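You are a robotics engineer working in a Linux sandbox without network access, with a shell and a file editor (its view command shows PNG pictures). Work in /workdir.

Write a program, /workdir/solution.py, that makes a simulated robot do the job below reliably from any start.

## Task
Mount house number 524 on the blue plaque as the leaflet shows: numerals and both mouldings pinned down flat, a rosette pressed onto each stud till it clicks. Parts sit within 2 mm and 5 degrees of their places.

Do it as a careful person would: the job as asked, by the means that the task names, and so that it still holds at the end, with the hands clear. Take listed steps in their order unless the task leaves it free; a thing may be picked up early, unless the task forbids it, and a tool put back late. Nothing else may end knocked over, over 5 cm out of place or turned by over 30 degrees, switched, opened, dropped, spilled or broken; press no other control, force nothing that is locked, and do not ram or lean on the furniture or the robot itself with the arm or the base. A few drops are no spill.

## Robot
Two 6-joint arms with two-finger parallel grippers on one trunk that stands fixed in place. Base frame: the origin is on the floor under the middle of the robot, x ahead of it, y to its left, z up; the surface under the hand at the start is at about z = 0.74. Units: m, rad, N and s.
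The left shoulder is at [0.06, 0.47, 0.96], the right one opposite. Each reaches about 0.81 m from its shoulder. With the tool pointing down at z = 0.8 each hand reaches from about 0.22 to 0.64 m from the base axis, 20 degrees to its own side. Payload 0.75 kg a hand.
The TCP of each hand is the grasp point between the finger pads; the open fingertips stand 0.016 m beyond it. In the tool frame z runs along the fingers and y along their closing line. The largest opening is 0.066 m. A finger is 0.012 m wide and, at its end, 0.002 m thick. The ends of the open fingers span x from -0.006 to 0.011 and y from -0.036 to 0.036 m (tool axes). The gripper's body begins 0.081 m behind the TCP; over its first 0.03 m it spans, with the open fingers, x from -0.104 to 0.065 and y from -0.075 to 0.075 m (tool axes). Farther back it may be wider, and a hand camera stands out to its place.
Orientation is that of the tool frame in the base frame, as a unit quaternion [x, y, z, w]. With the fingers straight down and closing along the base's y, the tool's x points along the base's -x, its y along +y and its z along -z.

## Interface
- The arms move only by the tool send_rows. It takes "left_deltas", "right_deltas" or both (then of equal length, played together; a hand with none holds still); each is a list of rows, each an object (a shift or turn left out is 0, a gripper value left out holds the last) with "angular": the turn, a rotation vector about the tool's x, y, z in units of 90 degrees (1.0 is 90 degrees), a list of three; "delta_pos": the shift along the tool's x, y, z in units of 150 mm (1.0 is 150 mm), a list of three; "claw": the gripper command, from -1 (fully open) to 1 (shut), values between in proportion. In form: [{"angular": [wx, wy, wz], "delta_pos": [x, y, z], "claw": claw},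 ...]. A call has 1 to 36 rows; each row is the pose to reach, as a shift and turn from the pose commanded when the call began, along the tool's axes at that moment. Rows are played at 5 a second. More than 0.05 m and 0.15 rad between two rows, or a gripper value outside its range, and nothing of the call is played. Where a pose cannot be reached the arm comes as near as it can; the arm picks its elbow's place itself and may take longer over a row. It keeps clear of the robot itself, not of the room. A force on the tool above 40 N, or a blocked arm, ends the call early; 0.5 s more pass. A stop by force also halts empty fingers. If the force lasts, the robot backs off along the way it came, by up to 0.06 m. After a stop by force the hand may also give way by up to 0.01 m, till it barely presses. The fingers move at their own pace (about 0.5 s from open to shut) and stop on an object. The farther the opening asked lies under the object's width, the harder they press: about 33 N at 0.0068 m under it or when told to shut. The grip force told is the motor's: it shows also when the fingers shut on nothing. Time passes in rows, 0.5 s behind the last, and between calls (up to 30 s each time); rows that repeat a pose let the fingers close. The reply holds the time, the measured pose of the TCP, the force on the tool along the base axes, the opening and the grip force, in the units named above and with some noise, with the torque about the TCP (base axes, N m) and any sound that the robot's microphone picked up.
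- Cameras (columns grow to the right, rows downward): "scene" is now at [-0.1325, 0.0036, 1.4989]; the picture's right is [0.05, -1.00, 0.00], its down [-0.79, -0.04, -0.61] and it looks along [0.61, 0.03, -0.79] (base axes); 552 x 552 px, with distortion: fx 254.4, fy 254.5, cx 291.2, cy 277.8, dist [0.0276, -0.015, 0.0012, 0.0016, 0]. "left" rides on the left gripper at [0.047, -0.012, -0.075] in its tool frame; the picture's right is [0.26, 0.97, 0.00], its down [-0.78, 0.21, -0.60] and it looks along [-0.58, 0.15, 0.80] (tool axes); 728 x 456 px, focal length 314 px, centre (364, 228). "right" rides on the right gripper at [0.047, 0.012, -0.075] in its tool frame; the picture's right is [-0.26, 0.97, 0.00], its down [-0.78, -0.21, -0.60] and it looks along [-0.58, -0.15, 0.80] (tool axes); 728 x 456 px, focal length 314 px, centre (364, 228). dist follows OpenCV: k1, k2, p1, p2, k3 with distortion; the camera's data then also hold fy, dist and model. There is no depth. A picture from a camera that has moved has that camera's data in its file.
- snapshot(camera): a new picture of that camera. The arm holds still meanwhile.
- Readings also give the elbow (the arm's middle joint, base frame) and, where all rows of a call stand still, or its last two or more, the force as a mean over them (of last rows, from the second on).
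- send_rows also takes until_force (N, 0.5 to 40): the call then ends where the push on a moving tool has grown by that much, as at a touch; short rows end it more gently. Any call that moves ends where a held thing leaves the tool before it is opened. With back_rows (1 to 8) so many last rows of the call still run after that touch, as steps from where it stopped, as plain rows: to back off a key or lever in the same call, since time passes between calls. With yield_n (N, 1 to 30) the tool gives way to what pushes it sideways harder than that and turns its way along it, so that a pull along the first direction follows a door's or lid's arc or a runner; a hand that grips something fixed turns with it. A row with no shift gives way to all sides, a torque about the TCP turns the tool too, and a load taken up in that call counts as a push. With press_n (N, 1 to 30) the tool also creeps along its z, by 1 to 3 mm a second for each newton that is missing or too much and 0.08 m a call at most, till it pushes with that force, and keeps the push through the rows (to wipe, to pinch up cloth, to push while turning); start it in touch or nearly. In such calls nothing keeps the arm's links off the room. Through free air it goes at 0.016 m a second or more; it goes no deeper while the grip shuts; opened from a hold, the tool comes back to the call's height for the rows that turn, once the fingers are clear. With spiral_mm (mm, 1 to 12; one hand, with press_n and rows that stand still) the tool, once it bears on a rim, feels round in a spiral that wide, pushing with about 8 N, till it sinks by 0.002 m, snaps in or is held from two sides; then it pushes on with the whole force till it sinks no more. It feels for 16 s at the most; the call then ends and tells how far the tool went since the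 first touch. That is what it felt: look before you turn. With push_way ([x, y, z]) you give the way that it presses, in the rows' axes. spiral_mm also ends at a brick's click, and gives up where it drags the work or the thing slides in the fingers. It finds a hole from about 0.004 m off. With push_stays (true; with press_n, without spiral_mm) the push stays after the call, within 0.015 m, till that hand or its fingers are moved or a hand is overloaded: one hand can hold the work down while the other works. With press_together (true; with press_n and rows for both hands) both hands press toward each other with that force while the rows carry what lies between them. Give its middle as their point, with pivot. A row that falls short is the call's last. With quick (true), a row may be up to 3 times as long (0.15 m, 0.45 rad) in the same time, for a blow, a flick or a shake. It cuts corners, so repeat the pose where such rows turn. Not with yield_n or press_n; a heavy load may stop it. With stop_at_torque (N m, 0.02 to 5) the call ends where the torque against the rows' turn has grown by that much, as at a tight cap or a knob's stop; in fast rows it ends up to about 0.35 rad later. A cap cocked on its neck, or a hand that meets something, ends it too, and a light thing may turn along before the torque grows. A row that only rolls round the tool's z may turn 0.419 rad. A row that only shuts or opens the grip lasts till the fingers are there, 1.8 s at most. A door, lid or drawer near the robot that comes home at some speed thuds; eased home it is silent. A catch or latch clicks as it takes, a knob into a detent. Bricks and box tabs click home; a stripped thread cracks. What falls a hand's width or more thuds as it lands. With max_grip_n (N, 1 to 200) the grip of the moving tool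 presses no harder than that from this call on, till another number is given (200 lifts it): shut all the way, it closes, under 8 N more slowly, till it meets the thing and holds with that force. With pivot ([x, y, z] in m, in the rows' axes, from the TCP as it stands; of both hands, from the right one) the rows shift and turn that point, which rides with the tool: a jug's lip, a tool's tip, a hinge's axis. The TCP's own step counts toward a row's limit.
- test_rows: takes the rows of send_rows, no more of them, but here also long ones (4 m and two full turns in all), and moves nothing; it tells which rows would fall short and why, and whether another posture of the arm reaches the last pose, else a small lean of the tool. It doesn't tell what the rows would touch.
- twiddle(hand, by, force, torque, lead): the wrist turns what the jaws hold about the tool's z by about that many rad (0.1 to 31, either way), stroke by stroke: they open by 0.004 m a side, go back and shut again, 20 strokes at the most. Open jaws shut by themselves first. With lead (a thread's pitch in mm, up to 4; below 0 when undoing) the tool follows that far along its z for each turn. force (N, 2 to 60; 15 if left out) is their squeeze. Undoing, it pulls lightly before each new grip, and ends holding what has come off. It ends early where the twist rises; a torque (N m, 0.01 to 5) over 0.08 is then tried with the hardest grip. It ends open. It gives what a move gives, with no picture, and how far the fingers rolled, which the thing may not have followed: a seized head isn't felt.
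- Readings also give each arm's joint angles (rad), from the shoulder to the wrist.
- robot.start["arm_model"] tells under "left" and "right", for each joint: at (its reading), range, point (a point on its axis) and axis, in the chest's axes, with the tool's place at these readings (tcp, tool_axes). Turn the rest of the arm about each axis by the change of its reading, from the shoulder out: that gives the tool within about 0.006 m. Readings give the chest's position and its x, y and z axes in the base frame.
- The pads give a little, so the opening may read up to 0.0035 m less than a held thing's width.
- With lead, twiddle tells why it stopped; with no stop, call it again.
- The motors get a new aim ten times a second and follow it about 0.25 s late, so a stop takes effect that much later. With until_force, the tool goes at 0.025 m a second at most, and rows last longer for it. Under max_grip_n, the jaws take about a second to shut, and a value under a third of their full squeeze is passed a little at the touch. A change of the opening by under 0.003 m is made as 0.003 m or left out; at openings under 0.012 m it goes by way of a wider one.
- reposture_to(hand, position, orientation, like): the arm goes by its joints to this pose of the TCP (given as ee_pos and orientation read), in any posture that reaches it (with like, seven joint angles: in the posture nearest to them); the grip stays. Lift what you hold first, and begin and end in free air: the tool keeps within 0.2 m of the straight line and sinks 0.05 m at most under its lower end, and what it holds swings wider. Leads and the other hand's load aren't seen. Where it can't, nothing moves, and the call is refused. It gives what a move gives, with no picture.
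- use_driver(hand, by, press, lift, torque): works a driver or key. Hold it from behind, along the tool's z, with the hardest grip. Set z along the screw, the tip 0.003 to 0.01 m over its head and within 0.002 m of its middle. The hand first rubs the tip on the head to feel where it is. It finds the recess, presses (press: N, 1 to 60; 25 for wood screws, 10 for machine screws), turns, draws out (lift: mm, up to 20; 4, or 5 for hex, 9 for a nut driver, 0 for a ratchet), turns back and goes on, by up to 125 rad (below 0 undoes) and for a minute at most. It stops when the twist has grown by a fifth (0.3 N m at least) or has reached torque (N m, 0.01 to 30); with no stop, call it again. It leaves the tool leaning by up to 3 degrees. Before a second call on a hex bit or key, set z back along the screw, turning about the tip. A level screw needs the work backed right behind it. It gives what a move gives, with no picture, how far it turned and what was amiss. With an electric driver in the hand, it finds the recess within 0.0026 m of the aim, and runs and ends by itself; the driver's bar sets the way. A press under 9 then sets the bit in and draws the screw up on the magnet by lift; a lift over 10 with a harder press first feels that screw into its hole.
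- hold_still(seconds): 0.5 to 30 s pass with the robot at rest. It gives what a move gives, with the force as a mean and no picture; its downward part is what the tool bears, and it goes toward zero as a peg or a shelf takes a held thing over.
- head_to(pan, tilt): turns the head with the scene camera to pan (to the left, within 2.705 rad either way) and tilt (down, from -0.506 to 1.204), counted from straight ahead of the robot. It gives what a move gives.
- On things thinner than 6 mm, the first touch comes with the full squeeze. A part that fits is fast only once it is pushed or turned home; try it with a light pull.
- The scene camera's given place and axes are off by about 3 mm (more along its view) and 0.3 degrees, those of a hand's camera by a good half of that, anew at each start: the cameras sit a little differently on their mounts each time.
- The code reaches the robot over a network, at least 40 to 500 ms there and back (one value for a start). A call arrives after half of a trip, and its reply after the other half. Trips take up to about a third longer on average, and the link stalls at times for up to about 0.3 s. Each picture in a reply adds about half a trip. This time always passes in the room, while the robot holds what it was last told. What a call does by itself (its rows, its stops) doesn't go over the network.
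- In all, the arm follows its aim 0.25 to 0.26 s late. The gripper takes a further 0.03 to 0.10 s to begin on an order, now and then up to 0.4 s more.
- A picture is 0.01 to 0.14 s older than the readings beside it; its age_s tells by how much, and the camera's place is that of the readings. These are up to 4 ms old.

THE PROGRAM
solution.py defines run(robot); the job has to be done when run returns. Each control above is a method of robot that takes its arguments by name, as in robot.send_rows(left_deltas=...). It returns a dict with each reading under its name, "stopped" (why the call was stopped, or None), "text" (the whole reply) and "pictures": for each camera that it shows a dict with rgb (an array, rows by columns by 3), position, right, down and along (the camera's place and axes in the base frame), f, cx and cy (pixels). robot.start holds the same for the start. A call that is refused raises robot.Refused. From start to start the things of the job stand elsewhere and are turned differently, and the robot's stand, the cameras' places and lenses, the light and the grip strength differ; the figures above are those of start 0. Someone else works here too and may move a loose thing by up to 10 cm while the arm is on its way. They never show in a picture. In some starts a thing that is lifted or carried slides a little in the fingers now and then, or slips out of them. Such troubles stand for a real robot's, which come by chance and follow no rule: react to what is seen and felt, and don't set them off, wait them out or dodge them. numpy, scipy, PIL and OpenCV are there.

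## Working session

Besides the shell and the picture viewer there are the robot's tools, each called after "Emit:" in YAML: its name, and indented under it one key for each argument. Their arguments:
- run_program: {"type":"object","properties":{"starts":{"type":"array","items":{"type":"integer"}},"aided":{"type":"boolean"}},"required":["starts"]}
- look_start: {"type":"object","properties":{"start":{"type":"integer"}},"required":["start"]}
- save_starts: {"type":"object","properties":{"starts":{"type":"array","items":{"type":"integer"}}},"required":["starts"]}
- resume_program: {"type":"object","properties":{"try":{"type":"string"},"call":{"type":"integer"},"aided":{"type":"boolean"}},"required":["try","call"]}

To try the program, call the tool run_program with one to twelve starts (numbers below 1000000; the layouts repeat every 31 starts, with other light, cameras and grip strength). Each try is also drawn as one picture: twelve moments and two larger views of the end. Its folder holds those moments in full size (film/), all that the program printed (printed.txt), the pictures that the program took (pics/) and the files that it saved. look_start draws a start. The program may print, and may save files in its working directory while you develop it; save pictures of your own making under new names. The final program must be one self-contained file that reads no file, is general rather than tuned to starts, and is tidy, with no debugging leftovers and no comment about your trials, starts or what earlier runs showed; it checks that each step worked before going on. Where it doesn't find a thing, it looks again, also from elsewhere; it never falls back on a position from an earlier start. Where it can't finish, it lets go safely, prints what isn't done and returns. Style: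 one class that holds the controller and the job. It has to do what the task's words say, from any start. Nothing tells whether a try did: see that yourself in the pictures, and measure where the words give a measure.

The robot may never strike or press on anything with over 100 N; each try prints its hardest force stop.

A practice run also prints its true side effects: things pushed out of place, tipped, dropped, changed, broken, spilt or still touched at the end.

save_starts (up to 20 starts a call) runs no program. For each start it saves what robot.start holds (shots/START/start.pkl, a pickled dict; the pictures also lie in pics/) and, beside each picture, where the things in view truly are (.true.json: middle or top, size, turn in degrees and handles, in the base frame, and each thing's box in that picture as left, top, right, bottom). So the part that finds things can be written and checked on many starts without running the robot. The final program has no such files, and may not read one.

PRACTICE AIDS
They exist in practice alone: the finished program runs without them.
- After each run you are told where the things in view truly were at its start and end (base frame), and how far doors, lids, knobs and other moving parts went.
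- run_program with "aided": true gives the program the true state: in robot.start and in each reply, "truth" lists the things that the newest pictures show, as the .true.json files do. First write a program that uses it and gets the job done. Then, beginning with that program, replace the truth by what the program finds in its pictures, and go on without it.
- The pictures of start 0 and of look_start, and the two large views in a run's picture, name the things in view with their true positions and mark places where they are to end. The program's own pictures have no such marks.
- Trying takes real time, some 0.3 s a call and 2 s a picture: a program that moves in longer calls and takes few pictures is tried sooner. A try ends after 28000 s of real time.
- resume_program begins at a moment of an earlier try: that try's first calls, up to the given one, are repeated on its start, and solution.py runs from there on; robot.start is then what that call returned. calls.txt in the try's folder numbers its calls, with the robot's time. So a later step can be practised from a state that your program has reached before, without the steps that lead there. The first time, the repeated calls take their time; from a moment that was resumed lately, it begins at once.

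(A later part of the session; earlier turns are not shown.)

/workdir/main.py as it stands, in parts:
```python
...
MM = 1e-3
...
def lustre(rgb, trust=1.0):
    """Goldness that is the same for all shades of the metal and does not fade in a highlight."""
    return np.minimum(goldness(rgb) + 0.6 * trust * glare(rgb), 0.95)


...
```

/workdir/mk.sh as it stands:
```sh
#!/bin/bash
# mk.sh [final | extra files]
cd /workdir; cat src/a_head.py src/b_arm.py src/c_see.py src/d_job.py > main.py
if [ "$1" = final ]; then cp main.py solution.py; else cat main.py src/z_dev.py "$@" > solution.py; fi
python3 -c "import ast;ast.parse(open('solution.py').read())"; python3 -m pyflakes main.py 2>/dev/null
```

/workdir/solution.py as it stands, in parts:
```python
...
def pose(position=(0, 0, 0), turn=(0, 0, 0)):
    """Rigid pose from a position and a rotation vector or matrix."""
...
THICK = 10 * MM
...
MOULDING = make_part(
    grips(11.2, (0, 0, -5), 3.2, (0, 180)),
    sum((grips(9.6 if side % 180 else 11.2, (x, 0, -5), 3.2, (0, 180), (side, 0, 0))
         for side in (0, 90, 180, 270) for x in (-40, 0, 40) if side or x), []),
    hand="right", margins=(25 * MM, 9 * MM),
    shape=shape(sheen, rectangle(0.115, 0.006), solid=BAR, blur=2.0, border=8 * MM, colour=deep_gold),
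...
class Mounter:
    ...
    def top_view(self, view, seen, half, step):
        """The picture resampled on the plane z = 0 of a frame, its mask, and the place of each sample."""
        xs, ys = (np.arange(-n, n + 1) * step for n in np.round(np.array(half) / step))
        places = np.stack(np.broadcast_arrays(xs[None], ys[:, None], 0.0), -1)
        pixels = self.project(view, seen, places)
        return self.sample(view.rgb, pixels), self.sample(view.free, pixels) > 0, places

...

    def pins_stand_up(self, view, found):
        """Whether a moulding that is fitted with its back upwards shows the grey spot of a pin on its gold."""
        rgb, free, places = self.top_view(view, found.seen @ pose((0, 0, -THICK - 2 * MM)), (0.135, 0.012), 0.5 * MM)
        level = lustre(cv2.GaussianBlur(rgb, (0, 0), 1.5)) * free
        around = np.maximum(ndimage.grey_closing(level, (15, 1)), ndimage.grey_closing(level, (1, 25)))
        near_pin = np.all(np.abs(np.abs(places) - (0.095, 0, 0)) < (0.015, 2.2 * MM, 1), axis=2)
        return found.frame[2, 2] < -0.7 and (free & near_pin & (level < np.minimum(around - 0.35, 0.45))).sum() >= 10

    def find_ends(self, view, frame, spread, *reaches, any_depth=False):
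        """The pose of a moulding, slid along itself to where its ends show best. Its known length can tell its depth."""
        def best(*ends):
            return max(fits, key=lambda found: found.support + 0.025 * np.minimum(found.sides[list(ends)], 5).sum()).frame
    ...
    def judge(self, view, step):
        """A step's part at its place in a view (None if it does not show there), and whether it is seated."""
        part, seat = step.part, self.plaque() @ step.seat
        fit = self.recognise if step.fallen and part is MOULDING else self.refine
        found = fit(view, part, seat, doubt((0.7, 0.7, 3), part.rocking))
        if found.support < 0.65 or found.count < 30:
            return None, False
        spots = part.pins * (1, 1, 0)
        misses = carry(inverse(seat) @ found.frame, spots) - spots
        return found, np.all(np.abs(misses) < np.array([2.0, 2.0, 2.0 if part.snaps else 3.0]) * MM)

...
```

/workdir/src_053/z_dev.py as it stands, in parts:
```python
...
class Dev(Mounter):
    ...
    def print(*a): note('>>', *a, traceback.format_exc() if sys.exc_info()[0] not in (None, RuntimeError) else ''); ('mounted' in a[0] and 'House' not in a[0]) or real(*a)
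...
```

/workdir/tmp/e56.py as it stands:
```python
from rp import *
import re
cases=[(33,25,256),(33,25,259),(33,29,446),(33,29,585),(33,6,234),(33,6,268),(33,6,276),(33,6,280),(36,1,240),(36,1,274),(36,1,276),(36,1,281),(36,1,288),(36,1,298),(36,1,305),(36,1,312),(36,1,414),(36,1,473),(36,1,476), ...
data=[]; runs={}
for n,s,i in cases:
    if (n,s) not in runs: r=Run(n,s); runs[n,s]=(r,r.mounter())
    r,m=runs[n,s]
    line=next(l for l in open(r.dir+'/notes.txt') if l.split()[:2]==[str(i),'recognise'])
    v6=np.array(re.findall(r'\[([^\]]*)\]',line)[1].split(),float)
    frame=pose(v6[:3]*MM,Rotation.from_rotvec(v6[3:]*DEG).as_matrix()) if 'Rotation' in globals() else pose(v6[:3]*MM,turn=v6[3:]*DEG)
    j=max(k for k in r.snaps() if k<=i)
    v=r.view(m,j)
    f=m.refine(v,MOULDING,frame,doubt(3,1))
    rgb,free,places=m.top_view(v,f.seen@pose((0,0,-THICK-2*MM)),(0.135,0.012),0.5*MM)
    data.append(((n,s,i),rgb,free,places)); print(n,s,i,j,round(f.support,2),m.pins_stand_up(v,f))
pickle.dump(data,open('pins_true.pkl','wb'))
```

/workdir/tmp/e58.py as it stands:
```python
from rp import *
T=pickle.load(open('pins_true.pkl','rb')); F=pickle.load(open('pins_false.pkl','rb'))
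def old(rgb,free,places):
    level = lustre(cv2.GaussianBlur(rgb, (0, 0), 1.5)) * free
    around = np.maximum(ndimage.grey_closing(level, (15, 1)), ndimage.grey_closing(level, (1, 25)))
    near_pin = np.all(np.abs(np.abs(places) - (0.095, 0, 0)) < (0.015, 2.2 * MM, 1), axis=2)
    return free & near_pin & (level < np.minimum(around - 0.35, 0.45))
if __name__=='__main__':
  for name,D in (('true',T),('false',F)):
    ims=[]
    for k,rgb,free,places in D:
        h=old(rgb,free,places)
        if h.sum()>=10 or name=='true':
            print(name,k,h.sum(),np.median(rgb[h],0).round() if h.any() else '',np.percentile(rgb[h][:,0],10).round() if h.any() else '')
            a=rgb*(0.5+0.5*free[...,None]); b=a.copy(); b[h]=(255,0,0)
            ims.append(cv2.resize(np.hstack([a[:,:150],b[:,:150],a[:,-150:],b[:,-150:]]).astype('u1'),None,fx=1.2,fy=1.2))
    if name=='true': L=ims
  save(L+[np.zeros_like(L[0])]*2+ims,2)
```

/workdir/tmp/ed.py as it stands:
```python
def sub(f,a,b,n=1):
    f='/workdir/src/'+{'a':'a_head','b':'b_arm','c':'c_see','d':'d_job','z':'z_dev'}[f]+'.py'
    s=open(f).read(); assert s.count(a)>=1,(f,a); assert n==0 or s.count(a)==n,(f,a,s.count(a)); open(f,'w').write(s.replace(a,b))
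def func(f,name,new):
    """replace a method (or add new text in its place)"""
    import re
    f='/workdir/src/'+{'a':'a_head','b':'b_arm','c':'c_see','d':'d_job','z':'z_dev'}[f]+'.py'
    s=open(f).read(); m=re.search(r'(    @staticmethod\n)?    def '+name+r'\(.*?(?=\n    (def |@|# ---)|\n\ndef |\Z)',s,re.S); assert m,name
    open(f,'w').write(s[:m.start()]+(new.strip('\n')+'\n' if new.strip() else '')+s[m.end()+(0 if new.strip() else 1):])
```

View /workdir/tmp/m.png

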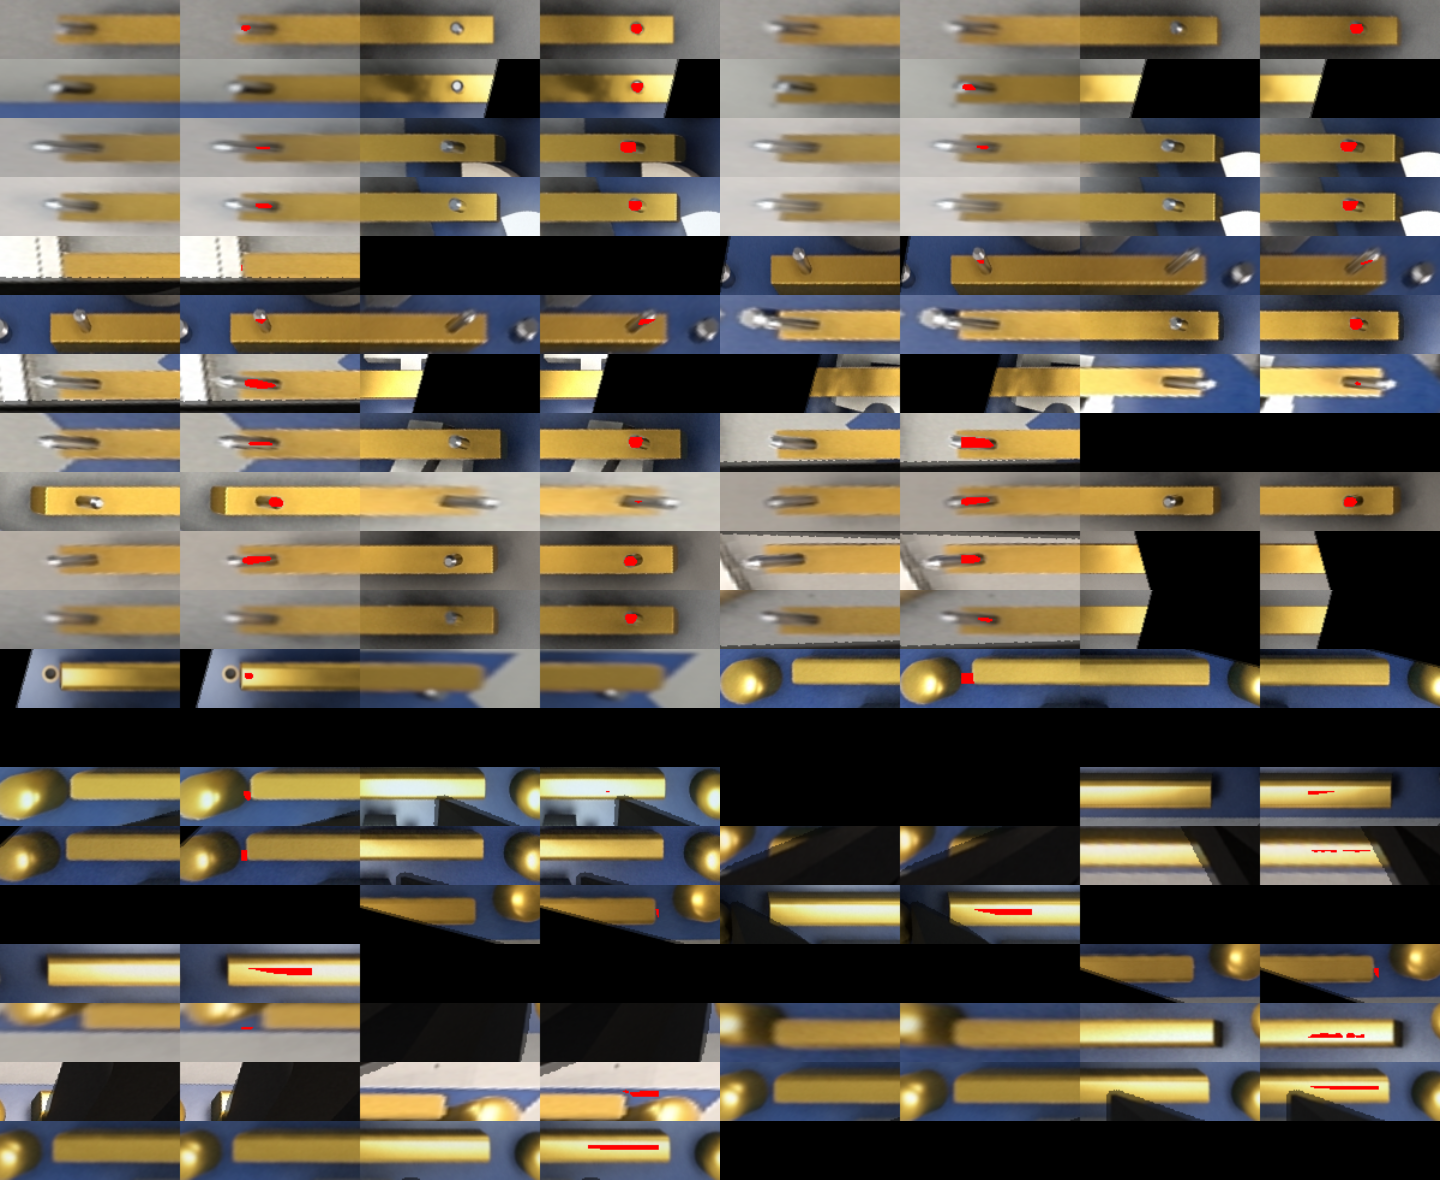

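```bash
cd /workdir/tmp; cat > e59.py <<'EOF'
from e58 import *
def new(rgb,free,places,lo,hi):
    rgb=cv2.GaussianBlur(rgb, (0, 0), 1.5)
    level = lustre(rgb) * free
    around = np.maximum(ndimage.grey_closing(level, (15, 1)), ndimage.grey_closing(level, (1, 25)))
    near_pin = np.all(np.abs(np.abs(places) - (0.095, 0, 0)) < (0.015, 2.2 * MM, 1), axis=2)
    grey = (level > lo) & (level < np.minimum(around - 0.35, 0.45)) & (rgb[..., 0] < hi)
    return (free & near_pin & grey).sum()
for lo,hi in ((-.2,200),(-.1,200),(-.1,210),(-.05,200),(-.1,190)):
    print(lo,hi,[new(*d[1:],lo,hi) for d in T]); print('    ',[(d[0],n) for d in F if (n:=new(*d[1:],lo,hi))>0])
EOF
python3 e59.py
```

```text
-0.2 200 [94, 78, 57, 46, 131, 119, 128, 87, 0, 34, 69, 84, 145, 11, 148, 209, 61, 197, 199, 100, 67, 34, 0, 25]
     [((44, '78', 345), 36), ((49, '98', 335), 19), ((50, '108', 344), 6), ((51, '114', 375), 4), ((52, '129', 343), 5)]
-0.1 200 [94, 78, 57, 46, 131, 119, 128, 87, 0, 34, 69, 84, 145, 11, 148, 209, 61, 197, 199, 100, 67, 34, 0, 17]
     [((44, '78', 345), 33), ((49, '98', 335), 14), ((50, '108', 344), 6), ((51, '114', 375), 4), ((52, '129', 343), 2)]
-0.1 210 [94, 78, 63, 46, 131, 119, 128, 87, 2, 34, 71, 84, 145, 11, 148, 209, 67, 197, 199, 100, 67, 34, 0, 17]
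     [((44, '78', 345), 33), ((49, '98', 335), 14), ((50, '108', 344), 6), ((51, '114', 375), 4), ((52, '129', 343), 2)]
-0.05 200 [94, 78, 57, 46, 122, 104, 116, 72, 0, 34, 69, 84, 145, 11, 148, 209, 61, 197, 199, 100, 67, 34, 0, 16]
     [((44, '78', 345), 32), ((49, '98', 335), 12), ((50, '108', 344), 2), ((51, '114', 375), 4)]
-0.1 190 [94, 78, 52, 46, 131, 119, 125, 87, 0, 34, 68, 84, 145, 11, 148, 209, 55, 197, 199, 100, 67, 34, 0, 17]
     [((44, '78', 345), 33), ((49, '98', 335), 14), ((50, '108', 344), 6), ((51, '114', 375), 4), ((52, '129', 343), 2)]
```

```bash
cd /workdir/tmp; sed -i 's/def new(rgb,free,places,lo,hi)/def new(rgb,free,places,lo,hi,w)/; s/(0.015, 2.2/(w, 2.2/; s/for lo,hi in .*/for lo,hi,w in ((-.1,200,.012),(-.1,200,.010),(-.1,200,.008)):/; s/lo,hi) for/lo,hi,w) for/; s/lo,hi))>0/lo,hi,w))>0/' e59.py; python3 e59.py; grep -n "BAR_ENDS *=" ../src/a_head.py
```

```text
-0.1 200 [72, 78, 57, 29, 131, 119, 128, 87, 0, 34, 66, 84, 136, 11, 148, 164, 61, 170, 181, 65, 67, 34, 0, 17]
     [((44, '78', 345), 17)]
-0.1 200 [62, 78, 57, 9, 131, 119, 128, 87, 0, 27, 56, 84, 110, 11, 141, 128, 61, 145, 153, 37, 67, 34, 0, 10]
     []
-0.1 200 [62, 74, 53, 0, 128, 117, 122, 87, 0, 16, 31, 82, 74, 11, 124, 85, 61, 116, 122, 7, 67, 34, 0, 0]
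     []
278:BAR_ENDS = np.array([(115, 0, 0), (-115, 0, 0)]) * MM
```

```bash
cd /workdir/tmp; cat > p60.py <<'EOF'
from ed import *
func('d','pins_stand_up','''
    def pins_stand_up(self, view, found):
        """Whether a moulding that is fitted with its back upwards shows a pin on its gold: a grey spot, not a highlight."""
        rgb, free, places = self.top_view(view, found.seen @ pose((0, 0, -THICK - 2 * MM)), (0.135, 0.012), 0.5 * MM)
        rgb = cv2.GaussianBlur(rgb, (0, 0), 1.5)
        level = lustre(rgb) * free
        around = np.maximum(ndimage.grey_closing(level, (15, 1)), ndimage.grey_closing(level, (1, 25)))
        grey = (level > -0.1) & (level < np.minimum(around - 0.35, 0.45)) & (rgb[..., 0] < 200)
        near_pin = np.all(np.abs(np.abs(places) - (0.095, 0, 0)) < (0.012, 2.2 * MM, 1), axis=2)
        return found.frame[2, 2] < -0.7 and (free & near_pin & grey).sum() >= 10
''')
sub('d','fit = self.recognise if step.fallen and part is MOULDING else self.refine','fit = self.recognise if part is MOULDING and step.fallen and not step.done else self.refine')
EOF
python3 p60.py; cd ..; diff -r src src_053; ./mk.sh final; wc -l solution.py; awk 'length>130' solution.py | wc -l; cd tmp; python3 e56.py | awk '{printf "%s ",$6}'; echo; python3 e54.py | grep -v "^  "
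```

```text
diff -r src/d_job.py src_053/d_job.py
169c169
<         """Whether a moulding that is fitted with its back upwards shows a pin on its gold: a grey spot, not a highlight."""
---
>         """Whether a moulding that is fitted with its back upwards shows the grey spot of a pin on its gold."""
171,172c171
<         rgb = cv2.GaussianBlur(rgb, (0, 0), 1.5)
<         level = lustre(rgb) * free
---
>         level = lustre(cv2.GaussianBlur(rgb, (0, 0), 1.5)) * free
174,176c173,174
<         grey = (level > -0.1) & (level < np.minimum(around - 0.35, 0.45)) & (rgb[..., 0] < 200)
<         near_pin = np.all(np.abs(np.abs(places) - (0.095, 0, 0)) < (0.012, 2.2 * MM, 1), axis=2)
<         return found.frame[2, 2] < -0.7 and (free & near_pin & grey).sum() >= 10
---
>         near_pin = np.all(np.abs(np.abs(places) - (0.095, 0, 0)) < (0.015, 2.2 * MM, 1), axis=2)
>         return found.frame[2, 2] < -0.7 and (free & near_pin & (level < np.minimum(around - 0.35, 0.45))).sum() >= 10
654c652
<         fit = self.recognise if part is MOULDING and step.fallen and not step.done else self.refine
---
>         fit = self.recognise if step.fallen and part is MOULDING else self.refine
1855 solution.py
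0
True True True True True True True True False True True True True True True True True True True True True True False True 
446 True [370.8    2.8  758.9    0.     0.   105.06]
448 True [372.18   4.55 758.9    0.     0.   105.34]
450 True [372.05   4.73 758.9    0.     0.   105.39]
452 True [372.25   4.86 758.9    0.     0.   105.39]
454 True [372.87   5.17 758.9    0.     0.   105.66]
457 True [372.45   5.27 758.9    0.     0.   105.56]
444 True [372.31   5.07 758.9    0.     0.   105.58]
446 True [372.42   4.81 758.9    0.     0.   105.61]
446 False True 0.72
446 True True 0.72
448 False True 0.99
448 True True 0.99
450 False True 0.97
450 True True 0.97
452 False True 0.99
452 True True 0.99
```

Emit:
run_program:
  starts: [161,162,163,164,165,166,167,168,169,170,171,172]

```text
start 161: the program ran to its end; ended at 699 s after 361 calls; force stops 0; side effects: none; picture: runs/056_start161/film.png
truly, at the start (base frame, m): blue house plaque middle [0.445, 0.036, 0.752], turned 66.0 degrees; numeral five middle [0.564, 0.309, 0.755], turned -90.0 degrees; numeral two middle [0.454, 0.345, 0.755], turned -90.0 degrees; numeral four middle [0.564, 0.465, 0.755], turned -90.0 degrees; gold moulding middle [0.599, -0.258, 0.755], turned -6.0 degrees; gold moulding middle [0.593, -0.312, 0.755], turned -6.0 degrees; gold rosette middle [0.499, -0.378, 0.75], turned 84.0 degrees; gold rosette middle [0.557, -0.384, 0.75], turned 84.0 degrees; gold rosette middle [0.614, -0.39, 0.75], turned 84.0 degrees; gold rosette middle [0.672, -0.396, 0.75], turned 84.0 degrees; trim tray middle [0.592, -0.327, 0.747], turned -96.0 degrees; orange t-shirt middle [0.497, -0.59, 0.775], its own corners (two of the hem, then the upper outer ends) [[0.416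, -0.585, 0.742], [0.492, -0.567, 0.741], [0.513, -0.688, 0.741], [0.436, -0.517, 0.743]], the middle of its top edge [0.589, -0.643, 0.742], 17% lying open
truly, at the end (base frame, m): blue house plaque middle [0.31, -0.074, 0.752], turned 88.0 degrees; numeral five middle [0.319, -0.144, 0.76], turned 88.0 degrees; numeral two middle [0.322, -0.074, 0.76], turned 88.0 degrees; numeral four middle [0.324, -0.005, 0.76], turned 88.0 degrees; gold moulding middle [0.373, -0.076, 0.76], turned 88.0 degrees; gold moulding middle [0.271, -0.072, 0.76], turned 88.0 degrees; gold rosette middle [0.27, -0.212, 0.765], turned 1.0 degrees; gold rosette middle [0.362, -0.216, 0.765], turned 90.0 degrees; gold rosette middle [0.281, 0.067, 0.765], turned 151.0 degrees; gold rosette middle [0.373, 0.064, 0.765], turned 140.0 degrees; orange t-shirt middle [0.497, -0.59, 0.775], its own corners (two of the hem, then the upper outer ends) [[0.416, -0.585, 0.742], [0.492, -0.567, 0.741], [0.513, -0.688, 0.741], [0.436, -0.517, 0.743]], the middle of its top edge [0.589, -0.643, 0.742], 17% lying open; numeral three middle [0.454, 0.429, 0.755], turned -90.0 degrees; numeral tray middle [0.509, 0.387, 0.747], turned -90.0 degrees; numeral seven middle [0.564, 0.387, 0.755], turned -90.0 degrees; trim tray middle [0.591, -0.331, 0.747], turned -96.0 degrees
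numeral 5: mounted
numeral 2: mounted
numeral 4: mounted
lower moulding: mounted
upper moulding: mounted
lower right rosette: mounted
upper right rosette: mounted
lower left rosette: mounted
upper left rosette: mounted
House number 524 is mounted.

start 162: the program ran to its end; ended at 584 s after 309 calls; force stops 0; side effects: none; picture: runs/056_start162/film.png
truly, at the start (base frame, m): blue house plaque middle [0.468, 0.045, 0.752], turned -156.0 degrees; numeral five middle [0.578, 0.324, 0.755], turned -106.0 degrees; numeral two middle [0.482, 0.389, 0.755], turned -106.0 degrees; numeral four middle [0.622, 0.474, 0.755], turned -106.0 degrees; gold moulding middle [0.517, -0.234, 0.755], turned 9.0 degrees; gold moulding middle [0.526, -0.288, 0.755], turned 9.0 degrees; gold rosette middle [0.452, -0.377, 0.75], turned 99.0 degrees; gold rosette middle [0.509, -0.367, 0.75], turned 99.0 degrees; gold rosette middle [0.567, -0.358, 0.75], turned 99.0 degrees; gold rosette middle [0.624, -0.348, 0.75], turned 99.0 degrees; trim tray middle [0.528, -0.303, 0.747], turned -81.0 degrees
truly, at the end (base frame, m): blue house plaque middle [0.407, -0.095, 0.752], turned -146.0 degrees; numeral five middle [0.458, -0.045, 0.76], turned -145.0 degrees; numeral two middle [0.4, -0.085, 0.76], turned -146.0 degrees; numeral four middle [0.343, -0.125, 0.76], turned -146.0 degrees; gold moulding middle [0.372, -0.043, 0.76], turned 34.0 degrees; gold moulding middle [0.429, -0.127, 0.76], turned 34.0 degrees; gold rosette middle [0.311, -0.202, 0.765], turned 142.0 degrees; gold rosette middle [0.259, -0.126, 0.765], turned 111.0 degrees; gold rosette middle [0.542, -0.044, 0.765], turned 82.0 degrees; gold rosette middle [0.49, 0.032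, 0.765], turned 103.0 degrees; orange t-shirt middle [0.497, -0.59, 0.775], its own corners (two of the hem, then the upper outer ends) [[0.417, -0.585, 0.742], [0.492, -0.567, 0.741], [0.514, -0.688, 0.741], [0.437, -0.517, 0.743]], the middle of its top edge [0.589, -0.642, 0.742], 17% lying open; numeral three middle [0.507, 0.47, 0.755], turned -106.0 degrees; numeral tray middle [0.548, 0.414, 0.747], turned -106.0 degrees; numeral seven middle [0.6, 0.399, 0.755], turned -106.0 degrees; trim tray middle [0.528, -0.303, 0.747], turned -81.0 degrees
numeral 5: mounted
numeral 2: mounted
numeral 4: mounted
lower moulding: mounted
upper moulding: mounted
lower left rosette: mounted
upper left rosette: mounted
lower right rosette: mounted
upper right rosette: mounted
House number 524 is mounted.

start 163: the program ran to its end; ended at 600 s after 331 calls; force stops 0; side effects: none; picture: runs/056_start163/film.png
truly, at the start (base frame, m): blue house plaque middle [0.493, -0.024, 0.752], turned 145.0 degrees; numeral five middle [0.583, 0.266, 0.755], turned -95.0 degrees; numeral two middle [0.476, 0.312, 0.755], turned -95.0 degrees; numeral four middle [0.597, 0.422, 0.755], turned -95.0 degrees; gold moulding middle [0.556, -0.278, 0.755], turned 5.0 degrees; gold moulding middle [0.561, -0.333, 0.755], turned 5.0 degrees; gold rosette middle [0.481, -0.416, 0.75], turned 95.0 degrees; gold rosette middle [0.539, -0.41, 0.75], turned 95.0 degrees; gold rosette middle [0.597, -0.405, 0.75], turned 95.0 degrees; gold rosette middle [0.655, -0.4, 0.75], turned 95.0 degrees; trim tray middle [0.563, -0.348, 0.747], turned -85.0 degrees; numeral tray middle [0.535, 0.349, 0.747], turned -95.0 degrees; numeral three middle [0.484, 0.396,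 0.755], turned -95.0 degrees; numeral seven middle [0.59, 0.344, 0.755], turned -95.0 degrees
truly, at the end (base frame, m): blue house plaque middle [0.349, -0.041, 0.752], turned 112.0 degrees; numeral five middle [0.386, -0.101, 0.76], turned 113.0 degrees; numeral two middle [0.36, -0.036, 0.76], turned 113.0 degrees; numeral four middle [0.333, 0.029, 0.76], turned 112.0 degrees; gold moulding middle [0.407, -0.017, 0.76], turned 112.0 degrees; gold moulding middle [0.313, -0.056, 0.76], turned 112.0 degrees; gold rosette middle [0.37, -0.183, 0.765], turned 126.0 degrees; gold rosette middle [0.455, -0.148, 0.765], turned 127.0 degrees; gold rosette middle [0.264, 0.076, 0.765], turned -175.0 degrees; gold rosette middle [0.349, 0.111, 0.765], turned 156.0 degrees; orange t-shirt middle [0.497, -0.64, 0.775], its own corners (two of the hem, then the upper outer ends) [[0.416, -0.635, 0.742], [0.492, -0.617, 0.741], [0.513, -0.738, 0.741], [0.436, -0.567, 0.743]], the middle of its top edge [0.589, -0.693, 0.742], 17% lying open; numeral three middle [0.484, 0.396, 0.755], turned -95.0 degrees; numeral tray middle [0.535, 0.349, 0.747], turned -95.0 degrees; trim tray middle [0.563, -0.346, 0.747], turned -85.0 degrees; numeral seven middle [0.59, 0.344, 0.755], turned -95.0 degrees
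numeral 5: mounted
numeral 2: mounted
numeral 4: mounted
lower moulding: mounted
upper moulding: mounted
lower right rosette: mounted
upper right rosette: mounted
lower left rosette: mounted
upper left rosette: mounted
House number 524 is mounted.

start 164: the program ran to its end; ended at 630 s after 367 calls; force stops 0; side effects: none; picture: runs/056_start164/film.png
truly, at the start (base frame, m): blue house plaque middle [0.464, 0.082, 0.752], turned -128.0 degrees; numeral five middle [0.598, 0.337, 0.755], turned -88.0 degrees; numeral two middle [0.487, 0.369, 0.755], turned -88.0 degrees; numeral four middle [0.593, 0.493, 0.755], turned -88.0 degrees; gold moulding middle [0.565, -0.223, 0.755], turned -4.0 degrees; gold moulding middle [0.562, -0.278, 0.755], turned -4.0 degrees; gold rosette middle [0.47, -0.347, 0.75], turned 86.0 degrees; gold rosette middle [0.528, -0.351, 0.75], turned 86.0 degrees; gold rosette middle [0.586, -0.354, 0.75], turned 86.0 degrees; gold rosette middle [0.644, -0.358, 0.75], turned 86.0 degrees; trim tray middle [0.561, -0.293, 0.747], turned -94.0 degrees; orange t-shirt middle [0.497, -0.54, 0.775], its own corners (two of the hem, then the upper outer ends) [[0.417, -0.535, 0.742], [0.492, -0.517, 0.741], [0.514, -0.638, 0.741], [0.436, -0.467, 0.743]], the middle of its top edge [0.589, -0.592, 0.742], 17% lying open
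truly, at the end (base frame, m): blue house plaque middle [0.371, -0.083, 0.752], turned -99.0 degrees; numeral five middle [0.37, -0.012, 0.76], turned -99.0 degrees; numeral two middle [0.359, -0.081, 0.76], turned -99.0 degrees; numeral four middle [0.349, -0.15, 0.76], turned -99.0 degrees; gold moulding middle [0.309, -0.073, 0.76], turned 81.0 degrees; gold moulding middle [0.41, -0.088, 0.76], turned 81.0 degrees; gold rosette middle [0.292, -0.212, 0.765], turned -155.0 degrees; gold rosette middle [0.383, -0.226, 0.765], turned 55.0 degrees; gold rosette middle [0.336, 0.065, 0.765], turned 56.0 degrees; gold rosette middle [0.427, 0.05, 0.765], turned 167.0 degrees; orange t-shirt middle [0.497, -0.54, 0.775], its own corners (two of the hem, then the upper outer ends) [[0.417, -0.535, 0.742], [0.492, -0.517, 0.741], [0.514, -0.638, 0.741], [0.436, -0.467, 0.743]], the middle of its top edge [0.589, -0.592, 0.742], 17% lying open; numeral three middle [0.484, 0.453, 0.755], turned -88.0 degrees; numeral tray middle [0.541, 0.413, 0.747], turned -88.0 degrees; numeral seven middle [0.596, 0.415, 0.755], turned -88.0 degrees; trim tray middle [0.559, -0.292, 0.747], turned -94.0 degrees
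numeral 5: mounted
numeral 2: mounted
numeral 4: mounted
upper moulding: mounted
lower moulding: stopped in row 10 (right hand): the held thing left the tool; the commanded pose is now the measured one; trying again
lower moulding: mounted
upper left rosette: mounted
lower left rosette: mounted
upper right rosette: mounted
lower right rosette: mounted
House number 524 is mounted.

start 165: the program ran to its end; ended at 770 s after 412 calls; force stops 1, the hardest at 40 N; side effects: none; picture: runs/056_start165/film.png
truly, at the start (base frame, m): blue house plaque middle [0.458, 0.094, 0.752], turned 143.0 degrees; numeral five middle [0.602, 0.338, 0.755], turned -90.0 degrees; numeral two middle [0.492, 0.374, 0.755], turned -90.0 degrees; numeral four middle [0.602, 0.494, 0.755], turned -90.0 degrees; gold moulding middle [0.55, -0.232, 0.755], turned 5.0 degrees; gold moulding middle [0.555, -0.287, 0.755], turned 5.0 degrees; gold rosette middle [0.475, -0.369, 0.75], turned 95.0 degrees; gold rosette middle [0.532, -0.364, 0.75], turned 95.0 degrees; gold rosette middle [0.59, -0.359, 0.75], turned 95.0 degrees; gold rosette middle [0.648, -0.354, 0.75], turned 95.0 degrees; trim tray middle [0.556, -0.302, 0.747], turned -85.0 degrees; orange t-shirt middle [0.497, -0.54, 0.775], its own corners (two of the hem, then the upper outer ends) [[0.417, -0.535, 0.742], [0.492, -0.517, 0.741], [0.514, -0.638, 0.741], [0.436, -0.467, 0.743]], the middle of its top edge [0.589, -0.592, 0.742], 17% lying open
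truly, at the end (base frame, m): blue house plaque middle [0.412, -0.118, 0.752], turned 179.0 degrees; numeral five middle [0.482, -0.107, 0.76], turned 179.0 degrees; numeral two middle [0.412, -0.106, 0.76], turned 179.0 degrees; numeral four middle [0.342, -0.106, 0.76], turned 179.0 degrees; gold moulding middle [0.412, -0.055, 0.76], turned -1.0 degrees; gold moulding middle [0.411, -0.157, 0.76], turned -1.0 degrees; gold rosette middle [0.271, -0.15, 0.765], turned 130.0 degrees; gold rosette middle [0.272, -0.058, 0.765], turned 152.0 degrees; gold rosette middle [0.551, -0.154, 0.765], turned 103.0 degrees; gold rosette middle [0.552, -0.062, 0.765], turned 133.0 degrees; orange t-shirt middle [0.497, -0.54, 0.775], its own corners (two of the hem, then the upper outer ends) [[0.417, -0.535, 0.742], [0.492, -0.517, 0.741], [0.514, -0.638, 0.741], [0.436, -0.467, 0.743]], the middle of its top edge [0.589, -0.592, 0.742], 17% lying open; numeral three middle [0.492, 0.458, 0.755], turned -90.0 degrees; numeral tray middle [0.547, 0.416, 0.747], turned -90.0 degrees; numeral seven middle [0.602, 0.417, 0.755], turned -90.0 degrees; trim tray middle [0.556, -0.302, 0.747], turned -85.0 degrees
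numeral 5: stopped in row 10 (left hand): the held thing left the tool; the commanded pose is now the measured one; trying again
numeral 5: mounted
numeral 2: mounted
numeral 4: mounted
lower moulding: mounted
upper moulding: mounted
lower left rosette: stopped in row 1 (right hand): the force on the tool passed its limit at 40 N (the readings are from after the stop); the commanded pose is now the measured one; trying again
lower left rosette: mounted
upper left rosette: mounted
lower right rosette: mounted
upper right rosette: mounted
House number 524 is mounted.

start 166: the program ran to its end; ended at 750 s after 399 calls; force stops 0; side effects: none; picture: runs/056_start166/film.png
truly, at the start (base frame, m): blue house plaque middle [0.444, 0.066, 0.752], turned 11.0 degrees; numeral five middle [0.587, 0.373, 0.755], turned -98.0 degrees; numeral two middle [0.483, 0.424, 0.755], turned -98.0 degrees; numeral four middle [0.609, 0.527, 0.755], turned -98.0 degrees; gold moulding middle [0.561, -0.218, 0.755], turned 9.0 degrees; gold moulding middle [0.569, -0.272, 0.755], turned 9.0 degrees; gold rosette middle [0.494, -0.359, 0.75], turned 99.0 degrees; gold rosette middle [0.551, -0.351, 0.75], turned 99.0 degrees; gold rosette middle [0.609, -0.342, 0.75], turned 99.0 degrees; gold rosette middle [0.666, -0.333, 0.75], turned 99.0 degrees; trim tray middle [0.571, -0.287, 0.747], turned -81.0 degrees; orange t-shirt middle [0.497, -0.54, 0.775], its own corners (two of the hem, then the upper outer ends) [[0.416, -0.535, 0.742], [0.492, -0.517, 0.741], [0.513, -0.638, 0.741], [0.436, -0.467, 0.743]], the middle of its top edge [0.589, -0.593, 0.742], 17% lying open
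truly, at the end (base frame, m): blue house plaque middle [0.403, -0.091, 0.752], turned 37.0 degrees; numeral five middle [0.353, -0.142, 0.76], turned 37.0 degrees; numeral two middle [0.41, -0.101, 0.76], turned 37.0 degrees; numeral four middle [0.466, -0.059, 0.76], turned 37.0 degrees; gold moulding middle [0.379, -0.06, 0.76], turned 37.0 degrees; gold moulding middle [0.44, -0.141, 0.76], turned 37.0 degrees; gold rosette middle [0.325, -0.221, 0.765], turned -67.0 degrees; gold rosette middle [0.27, -0.147, 0.765], turned 144.0 degrees; gold rosette middle [0.549, -0.054, 0.765], turned 113.0 degrees; orange t-shirt middle [0.497, -0.54, 0.775], its own corners (two of the hem, then the upper outer ends) [[0.416, -0.535, 0.742], [0.492, -0.517, 0.741], [0.513, -0.638, 0.741], [0.436, -0.467, 0.743]], the middle of its top edge [0.589, -0.593, 0.742], 17% lying open; numeral three middle [0.495, 0.507, 0.755], turned -98.0 degrees; numeral tray middle [0.544, 0.458, 0.747], turned -98.0 degrees; numeral seven middle [0.598, 0.45, 0.755], turned -98.0 degrees; trim tray middle [0.571, -0.287, 0.747], turned -81.0 degrees
numeral 5: stopped in row 8 (left hand): the held thing left the tool; the commanded pose is now the measured one; trying again
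numeral 5: mounted
numeral 2: mounted
numeral 4: mounted
upper moulding: the part is no longer where it was; trying again
upper moulding: mounted
lower moulding: mounted
upper right rosette: mounted
lower right rosette: mounted
upper left rosette: mounted
lower left rosette: mounted
House number 524 is mounted.

start 167: the program ran to its end; ended at 859 s after 396 calls; force stops 0; side effects: none; picture: runs/056_start167/film.png
truly, at the start (base frame, m): blue house plaque middle [0.517, -0.022, 0.752], turned -88.0 degrees; numeral five middle [0.535, 0.256, 0.755], turned -114.0 degrees; numeral two middle [0.449, 0.333, 0.755], turned -114.0 degrees; numeral four middle [0.598, 0.398, 0.755], turned -114.0 degrees; gold moulding middle [0.591, -0.325, 0.755], turned -12.0 degrees; gold moulding middle [0.58, -0.379, 0.755], turned -12.0 degrees; gold rosette middle [0.48, -0.434, 0.75], turned 78.0 degrees; gold rosette middle [0.537, -0.446, 0.75], turned 78.0 degrees; gold rosette middle [0.593, -0.458, 0.75], turned 78.0 degrees; gold rosette middle [0.65, -0.47, 0.75], turned 78.0 degrees; trim tray middle [0.577, -0.393, 0.747], turned -102.0 degrees; orange t-shirt middle [0.497, -0.64, 0.775], its own corners (two of the hem, then the upper outer ends) [[0.416, -0.635, 0.742], [0.492, -0.617, 0.741], [0.513, -0.738, 0.741], [0.436, -0.567, 0.743]], the middle of its top edge [0.589, -0.693, 0.742], 17% lying open; numeral tray middle [0.516, 0.349, 0.747], turned -114.0 degrees; numeral seven middle [0.566, 0.327, 0.755], turned -114.0 degrees; numeral three middle [0.483, 0.41, 0.755], turned -114.0 degrees
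truly, at the end (base frame, m): blue house plaque middle [0.37, -0.088, 0.752], turned -68.0 degrees; numeral five middle [0.333, -0.027, 0.76], turned -68.0 degrees; numeral two middle [0.359, -0.092, 0.76], turned -68.0 degrees; numeral four middle [0.385, -0.157, 0.76], turned -68.0 degrees; gold moulding middle [0.312, -0.111, 0.76], turned 112.0 degrees; gold moulding middle [0.407, -0.073, 0.76], turned 112.0 degrees; gold rosette middle [0.369, -0.239, 0.765], turned 134.0 degrees; gold rosette middle [0.454, -0.205, 0.765], turned 108.0 degrees; gold rosette middle [0.35, 0.055, 0.765], turned 138.0 degrees; gold rosette middle [0.264, 0.021, 0.765], turned -128.0 degrees; orange t-shirt middle [0.497, -0.64, 0.775], its own corners (two of the hem, then the upper outer ends) [[0.416, -0.635, 0.742], [0.492, -0.617, 0.741], [0.513, -0.738, 0.741], [0.436, -0.567, 0.743]], the middle of its top edge [0.589, -0.693, 0.742], 17% lying open; numeral three middle [0.483, 0.41, 0.755], turned -114.0 degrees; numeral tray middle [0.516, 0.349, 0.747], turned -114.0 degrees; trim tray middle [0.578, -0.393, 0.747], turned -102.0 degrees; numeral seven middle [0.566, 0.327, 0.755], turned -114.0 degrees
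numeral 5: stopped in row 7 (left hand): the held thing left the tool; the commanded pose is now the measured one; trying again
numeral 5: mounted
numeral 2: mounted
numeral 4: mounted
lower moulding: mounted
upper moulding: mounted
lower left rosette: the part is no longer where it was; trying again
lower left rosette: mounted
upper left rosette: mounted
upper right rosette: mounted
lower right rosette: mounted
House number 524 is mounted.

start 168: the program ran to its end; ended at 704 s after 377 calls; force stops 0; side effects: none; picture: runs/056_start168/film.png
truly, at the start (base frame, m): blue house plaque middle [0.457, -0.021, 0.752], turned -161.0 degrees; numeral five middle [0.585, 0.243, 0.755], turned -78.0 degrees; numeral two middle [0.469, 0.255, 0.755], turned -78.0 degrees; numeral four middle [0.552, 0.396, 0.755], turned -78.0 degrees; gold moulding middle [0.54, -0.332, 0.755], turned 10.0 degrees; gold moulding middle [0.549, -0.386, 0.755], turned 10.0 degrees; gold rosette middle [0.476, -0.474, 0.75], turned 100.0 degrees; gold rosette middle [0.533, -0.465, 0.75], turned 100.0 degrees; gold rosette middle [0.59, -0.455, 0.75], turned 100.0 degrees; gold rosette middle [0.647, -0.445, 0.75], turned 100.0 degrees; trim tray middle [0.551, -0.401, 0.747], turned -80.0 degrees; orange t-shirt middle [0.497, -0.64, 0.775], its own corners (two of the hem, then the upper outer ends) [[0.416, -0.635, 0.742], [0.492, -0.617, 0.741], [0.513, -0.738, 0.741], [0.436, -0.567, 0.743]], the middle of its top edge [0.589, -0.693, 0.742], 17% lying open; numeral three middle [0.452, 0.337, 0.755], turned -78.0 degrees
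truly, at the end (base frame, m): blue house plaque middle [0.418, -0.174, 0.752], turned -158.0 degrees; numeral five middle [0.479, -0.137, 0.76], turned -158.0 degrees; numeral two middle [0.413, -0.163, 0.76], turned -159.0 degrees; numeral four middle [0.349, -0.188, 0.76], turned -158.0 degrees; gold moulding middle [0.395, -0.115, 0.76], turned 22.0 degrees; gold moulding middle [0.433, -0.21, 0.76], turned 22.0 degrees; gold rosette middle [0.3, -0.257, 0.765], turned 100.0 degrees; gold rosette middle [0.266, -0.172, 0.765], turned 10.0 degrees; gold rosette middle [0.561, -0.154, 0.765], turned 130.0 degrees; gold rosette middle [0.526, -0.068, 0.765], turned 160.0 degrees; orange t-shirt middle [0.497, -0.64, 0.775], its own corners (two of the hem, then the upper outer ends) [[0.416, -0.635, 0.742], [0.492, -0.617, 0.741], [0.513, -0.738, 0.741], [0.436, -0.567, 0.743]], the middle of its top edge [0.589, -0.693, 0.742], 17% lying open; numeral three middle [0.452, 0.337, 0.755], turned -78.0 degrees; trim tray middle [0.55, -0.401, 0.747], turned -81.0 degrees; numeral tray middle [0.515, 0.308, 0.747], turned -78.0 degrees; numeral seven middle [0.568, 0.319, 0.755], turned -78.0 degrees
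numeral 5: mounted
numeral 2: mounted
numeral 4: stopped in row 10 (left hand): the held thing left the tool; the commanded pose is now the measured one; trying again
numeral 4: mounted
lower moulding: mounted
upper moulding: mounted
lower left rosette: mounted
upper left rosette: mounted
lower right rosette: mounted
upper right rosette: mounted
House number 524 is mounted.

start 169: the program ran to its end; ended at 580 s after 348 calls; force stops 0; side effects: none; picture: runs/056_start169/film.png
truly, at the start (base frame, m): blue house plaque middle [0.505, -0.063, 0.752], turned -56.0 degrees; numeral five middle [0.539, 0.215, 0.755], turned -113.0 degrees; numeral two middle [0.452, 0.291, 0.755], turned -113.0 degrees; numeral four middle [0.6, 0.358, 0.755], turned -113.0 degrees; gold moulding middle [0.575, -0.372, 0.755], turned 0.0 degrees; gold moulding middle [0.575, -0.427, 0.755], turned 0.0 degrees; gold rosette middle [0.488, -0.501, 0.75], turned 90.0 degrees; gold rosette middle [0.546, -0.502, 0.75], turned 90.0 degrees; gold rosette middle [0.604, -0.502, 0.75], turned 90.0 degrees; gold rosette middle [0.662, -0.502, 0.75], turned 90.0 degrees; trim tray middle [0.575, -0.442, 0.747], turned -90.0 degrees; orange t-shirt middle [0.497, -0.69, 0.775], its own corners (two of the hem, then the upper outer ends) [[0.416, -0.685, 0.742], [0.492, -0.667, 0.741], [0.513, -0.788, 0.741], [0.436, -0.617, 0.743]], the middle of its top edge [0.589, -0.743, 0.742], 17% lying open; numeral tray middle [0.519, 0.308, 0.747], turned -113.0 degrees; numeral seven middle [0.57, 0.287, 0.755], turned -113.0 degrees; numeral three middle [0.485, 0.368, 0.755], turned -113.0 degrees
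truly, at the end (base frame, m): blue house plaque middle [0.378, -0.084, 0.752], turned -66.0 degrees; numeral five middle [0.339, -0.025, 0.76], turned -66.0 degrees; numeral two middle [0.367, -0.089, 0.76], turned -66.0 degrees; numeral four middle [0.396, -0.152, 0.76], turned -66.0 degrees; gold moulding middle [0.414, -0.068, 0.76], turned 114.0 degrees; gold moulding middle [0.321, -0.109, 0.76], turned 114.0 degrees; gold rosette middle [0.382, -0.235, 0.765], turned 123.0 degrees; gold rosette middle [0.466, -0.198, 0.765], turned 113.0 degrees; gold rosette middle [0.268, 0.021, 0.765], turned 152.0 degrees; gold rosette middle [0.352, 0.058, 0.765], turned 154.0 degrees; orange t-shirt middle [0.497, -0.69, 0.775], its own corners (two of the hem, then the upper outer ends) [[0.416, -0.685, 0.742], [0.492, -0.667, 0.741], [0.513, -0.788, 0.741], [0.436, -0.617, 0.743]], the middle of its top edge [0.589, -0.743, 0.742], 17% lying open; numeral three middle [0.485, 0.368, 0.755], turned -113.0 degrees; trim tray middle [0.575, -0.442, 0.747], turned -90.0 degrees; numeral tray middle [0.519, 0.308, 0.747], turned -113.0 degrees; numeral seven middle [0.57, 0.287, 0.755], turned -113.0 degrees
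numeral 5: mounted
numeral 2: mounted
numeral 4: mounted
upper moulding: mounted
lower moulding: mounted
upper left rosette: mounted
lower left rosette: mounted
upper right rosette: mounted
lower right rosette: mounted
House number 524 is mounted.

start 170: the program ran to its end; ended at 633 s after 360 calls; force stops 0; side effects: none; picture: runs/056_start170/film.png
truly, at the start (base frame, m): blue house plaque middle [0.472, 0.119, 0.752], turned -161.0 degrees; numeral five middle [0.562, 0.361, 0.755], turned -97.0 degrees; numeral two middle [0.457, 0.409, 0.755], turned -97.0 degrees; numeral four middle [0.58, 0.515, 0.755], turned -97.0 degrees; gold moulding middle [0.579, -0.212, 0.755], turned 3.0 degrees; gold moulding middle [0.581, -0.267, 0.755], turned 3.0 degrees; gold rosette middle [0.498, -0.345, 0.75], turned 93.0 degrees; gold rosette middle [0.556, -0.343, 0.75], turned 93.0 degrees; gold rosette middle [0.614, -0.34, 0.75], turned 93.0 degrees; gold rosette middle [0.672, -0.338, 0.75], turned 93.0 degrees; trim tray middle [0.582, -0.281, 0.747], turned -87.0 degrees
truly, at the end (base frame, m): blue house plaque middle [0.344, -0.073, 0.752], turned -90.0 degrees; numeral five middle [0.333, -0.003, 0.76], turned -90.0 degrees; numeral two middle [0.332, -0.073, 0.76], turned -90.0 degrees; numeral four middle [0.332, -0.143, 0.76], turned -90.0 degrees; gold moulding middle [0.282, -0.073, 0.76], turned 90.0 degrees; gold moulding middle [0.384, -0.073, 0.76], turned 90.0 degrees; gold rosette middle [0.286, -0.213, 0.765], turned -19.0 degrees; gold rosette middle [0.378, -0.214, 0.765], turned 100.0 degrees; gold rosette middle [0.287, 0.067, 0.765], turned -165.0 degrees; gold rosette middle [0.379, 0.066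, 0.765], turned 161.0 degrees; orange t-shirt middle [0.497, -0.54, 0.775], its own corners (two of the hem, then the upper outer ends) [[0.416, -0.535, 0.742], [0.492, -0.517, 0.741], [0.513, -0.638, 0.741], [0.436, -0.467, 0.743]], the middle of its top edge [0.589, -0.593, 0.742], 17% lying open; numeral three middle [0.466, 0.492, 0.755], turned -97.0 degrees; numeral tray middle [0.516, 0.444, 0.747], turned -97.0 degrees; numeral seven middle [0.571, 0.438, 0.755], turned -97.0 degrees; trim tray middle [0.581, -0.282, 0.747], turned -87.0 degrees
numeral 5: mounted
numeral 2: mounted
numeral 4: mounted
lower moulding: mounted
upper moulding: mounted
upper left rosette: mounted
lower left rosette: stopped in row 10 (right hand): the held thing left the tool; the commanded pose is now the measured one; trying again
lower left rosette: mounted
upper right rosette: mounted
lower right rosette: mounted
House number 524 is mounted.

start 171: the program ran to its end; ended at 885 s after 408 calls; force stops 0; side effects: none; picture: runs/056_start171/film.png
truly, at the start (base frame, m): blue house plaque middle [0.476, 0.102, 0.752], turned 136.0 degrees; numeral five middle [0.569, 0.364, 0.755], turned -92.0 degrees; numeral two middle [0.46, 0.404, 0.755], turned -92.0 degrees; numeral four middle [0.574, 0.52, 0.755], turned -92.0 degrees; gold moulding middle [0.581, -0.213, 0.755], turned 0.0 degrees; gold moulding middle [0.582, -0.268, 0.755], turned 0.0 degrees; gold rosette middle [0.495, -0.343, 0.75], turned 90.0 degrees; gold rosette middle [0.553, -0.343, 0.75], turned 90.0 degrees; gold rosette middle [0.611, -0.342, 0.75], turned 90.0 degrees; gold rosette middle [0.669, -0.342, 0.75], turned 90.0 degrees; trim tray middle [0.582,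 -0.283, 0.747], turned -90.0 degrees; orange t-shirt middle [0.497, -0.54, 0.775], its own corners (two of the hem, then the upper outer ends) [[0.416, -0.535, 0.742], [0.492, -0.517, 0.741], [0.513, -0.638, 0.741], [0.436, -0.467, 0.743]], the middle of its top edge [0.589, -0.593, 0.742], 17% lying open
truly, at the end (base frame, m): blue house plaque middle [0.4, -0.097, 0.752], turned 175.0 degrees; numeral five middle [0.471, -0.091, 0.76], turned 175.0 degrees; numeral two middle [0.401, -0.085, 0.76], turned 175.0 degrees; numeral four middle [0.331, -0.079, 0.76], turned 175.0 degrees; gold moulding middle [0.405, -0.034, 0.76], turned -5.0 degrees; gold moulding middle [0.397, -0.136, 0.76], turned -5.0 degrees; gold rosette middle [0.258, -0.119, 0.765], turned 122.0 degrees; gold rosette middle [0.265, -0.027, 0.765], turned 121.0 degrees; gold rosette middle [0.536, -0.143, 0.765], turned 88.0 degrees; numeral three middle [0.463, 0.488, 0.755], turned -92.0 degrees; orange t-shirt middle [0.497, -0.54, 0.775], its own corners (two of the hem, then the upper outer ends) [[0.416, -0.535, 0.742], [0.492, -0.517, 0.741], [0.513, -0.638, 0.741], [0.436, -0.467, 0.743]], the middle of its top edge [0.589, -0.593, 0.742], 17% lying open; numeral tray middle [0.516, 0.444, 0.747], turned -92.0 degrees; numeral seven middle [0.571, 0.442, 0.755], turned -92.0 degrees; trim tray middle [0.582, -0.282, 0.747], turned -90.0 degrees
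numeral 5: mounted
numeral 2: stopped in row 7 (left hand): the held thing left the tool; the commanded pose is now the measured one; trying again
numeral 2: mounted
numeral 4: mounted
lower moulding: mounted
upper moulding: mounted
lower left rosette: mounted
upper left rosette: the part is no longer where it was; trying again
upper left rosette: mounted
lower right rosette: mounted
upper right rosette: mounted
House number 524 is mounted.

start 172: the program ran to its end; ended at 773 s after 402 calls; force stops 0; side effects: none; picture: runs/056_start172/film.png
truly, at the start (base frame, m): blue house plaque middle [0.496, -0.097, 0.752], turned 163.0 degrees; numeral five middle [0.531, 0.165, 0.755], turned -113.0 degrees; numeral two middle [0.444, 0.242, 0.755], turned -113.0 degrees; numeral four middle [0.593, 0.308, 0.755], turned -113.0 degrees; gold moulding middle [0.522, -0.33, 0.755], turned 10.0 degrees; gold moulding middle [0.531, -0.385, 0.755], turned 10.0 degrees; gold rosette middle [0.458, -0.473, 0.75], turned 100.0 degrees; gold rosette middle [0.516, -0.463, 0.75], turned 100.0 degrees; gold rosette middle [0.573, -0.454, 0.75], turned 100.0 degrees; gold rosette middle [0.63, -0.444, 0.75], turned 100.0 degrees; trim tray middle [0.534, -0.399, 0.747], turned -80.0 degrees; numeral tray middle [0.511, 0.258, 0.747], turned -113.0 degrees; orange t-shirt middle [0.497, -0.69, 0.775], its own corners (two of the hem, then the upper outer ends) [[0.416, -0.685, 0.742], [0.492, -0.667, 0.741], [0.513, -0.788, 0.741], [0.436, -0.617, 0.743]], the middle of its top edge [0.589, -0.743, 0.742], 17% lying open; numeral seven middle [0.562, 0.237, 0.755], turned -113.0 degrees; numeral three middle [0.477, 0.319, 0.755], turned -113.0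 degrees
truly, at the end (base frame, m): blue house plaque middle [0.35, -0.095, 0.752], turned 119.0 degrees; numeral five middle [0.394, -0.15, 0.76], turned 119.0 degrees; numeral two middle [0.361, -0.089, 0.76], turned 120.0 degrees; numeral four middle [0.327, -0.027, 0.76], turned 119.0 degrees; gold moulding middle [0.405, -0.064, 0.76], turned 119.0 degrees; gold moulding middle [0.316, -0.113, 0.76], turned 119.0 degrees; gold rosette middle [0.388, -0.234, 0.765], turned 144.0 degrees; gold rosette middle [0.469, -0.189, 0.765], turned 137.0 degrees; gold rosette middle [0.252, 0.011, 0.765], turned -101.0 degrees; gold rosette middle [0.333, 0.056, 0.765], turned 168.0 degrees; orange t-shirt middle [0.497, -0.69, 0.775], its own corners (two of the hem, then the upper outer ends) [[0.416, -0.685, 0.742], [0.492, -0.667, 0.741], [0.513, -0.788, 0.741], [0.436, -0.617, 0.743]], the middle of its top edge [0.589, -0.743, 0.742], 17% lying open; trim tray middle [0.534, -0.398, 0.747], turned -80.0 degrees; numeral three middle [0.478, 0.319, 0.755], turned -114.0 degrees; numeral tray middle [0.512, 0.258, 0.747], turned -114.0 degrees; numeral seven middle [0.562, 0.236, 0.755], turned -114.0 degrees
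numeral 5: mounted
numeral 2: mounted
numeral 4: mounted
lower moulding: mounted
upper moulding: mounted
lower right rosette: mounted
upper right rosette: the part is no longer where it was; trying again
upper right rosette: mounted
lower left rosette: mounted
upper left rosette: mounted
House number 524 is mounted.
```

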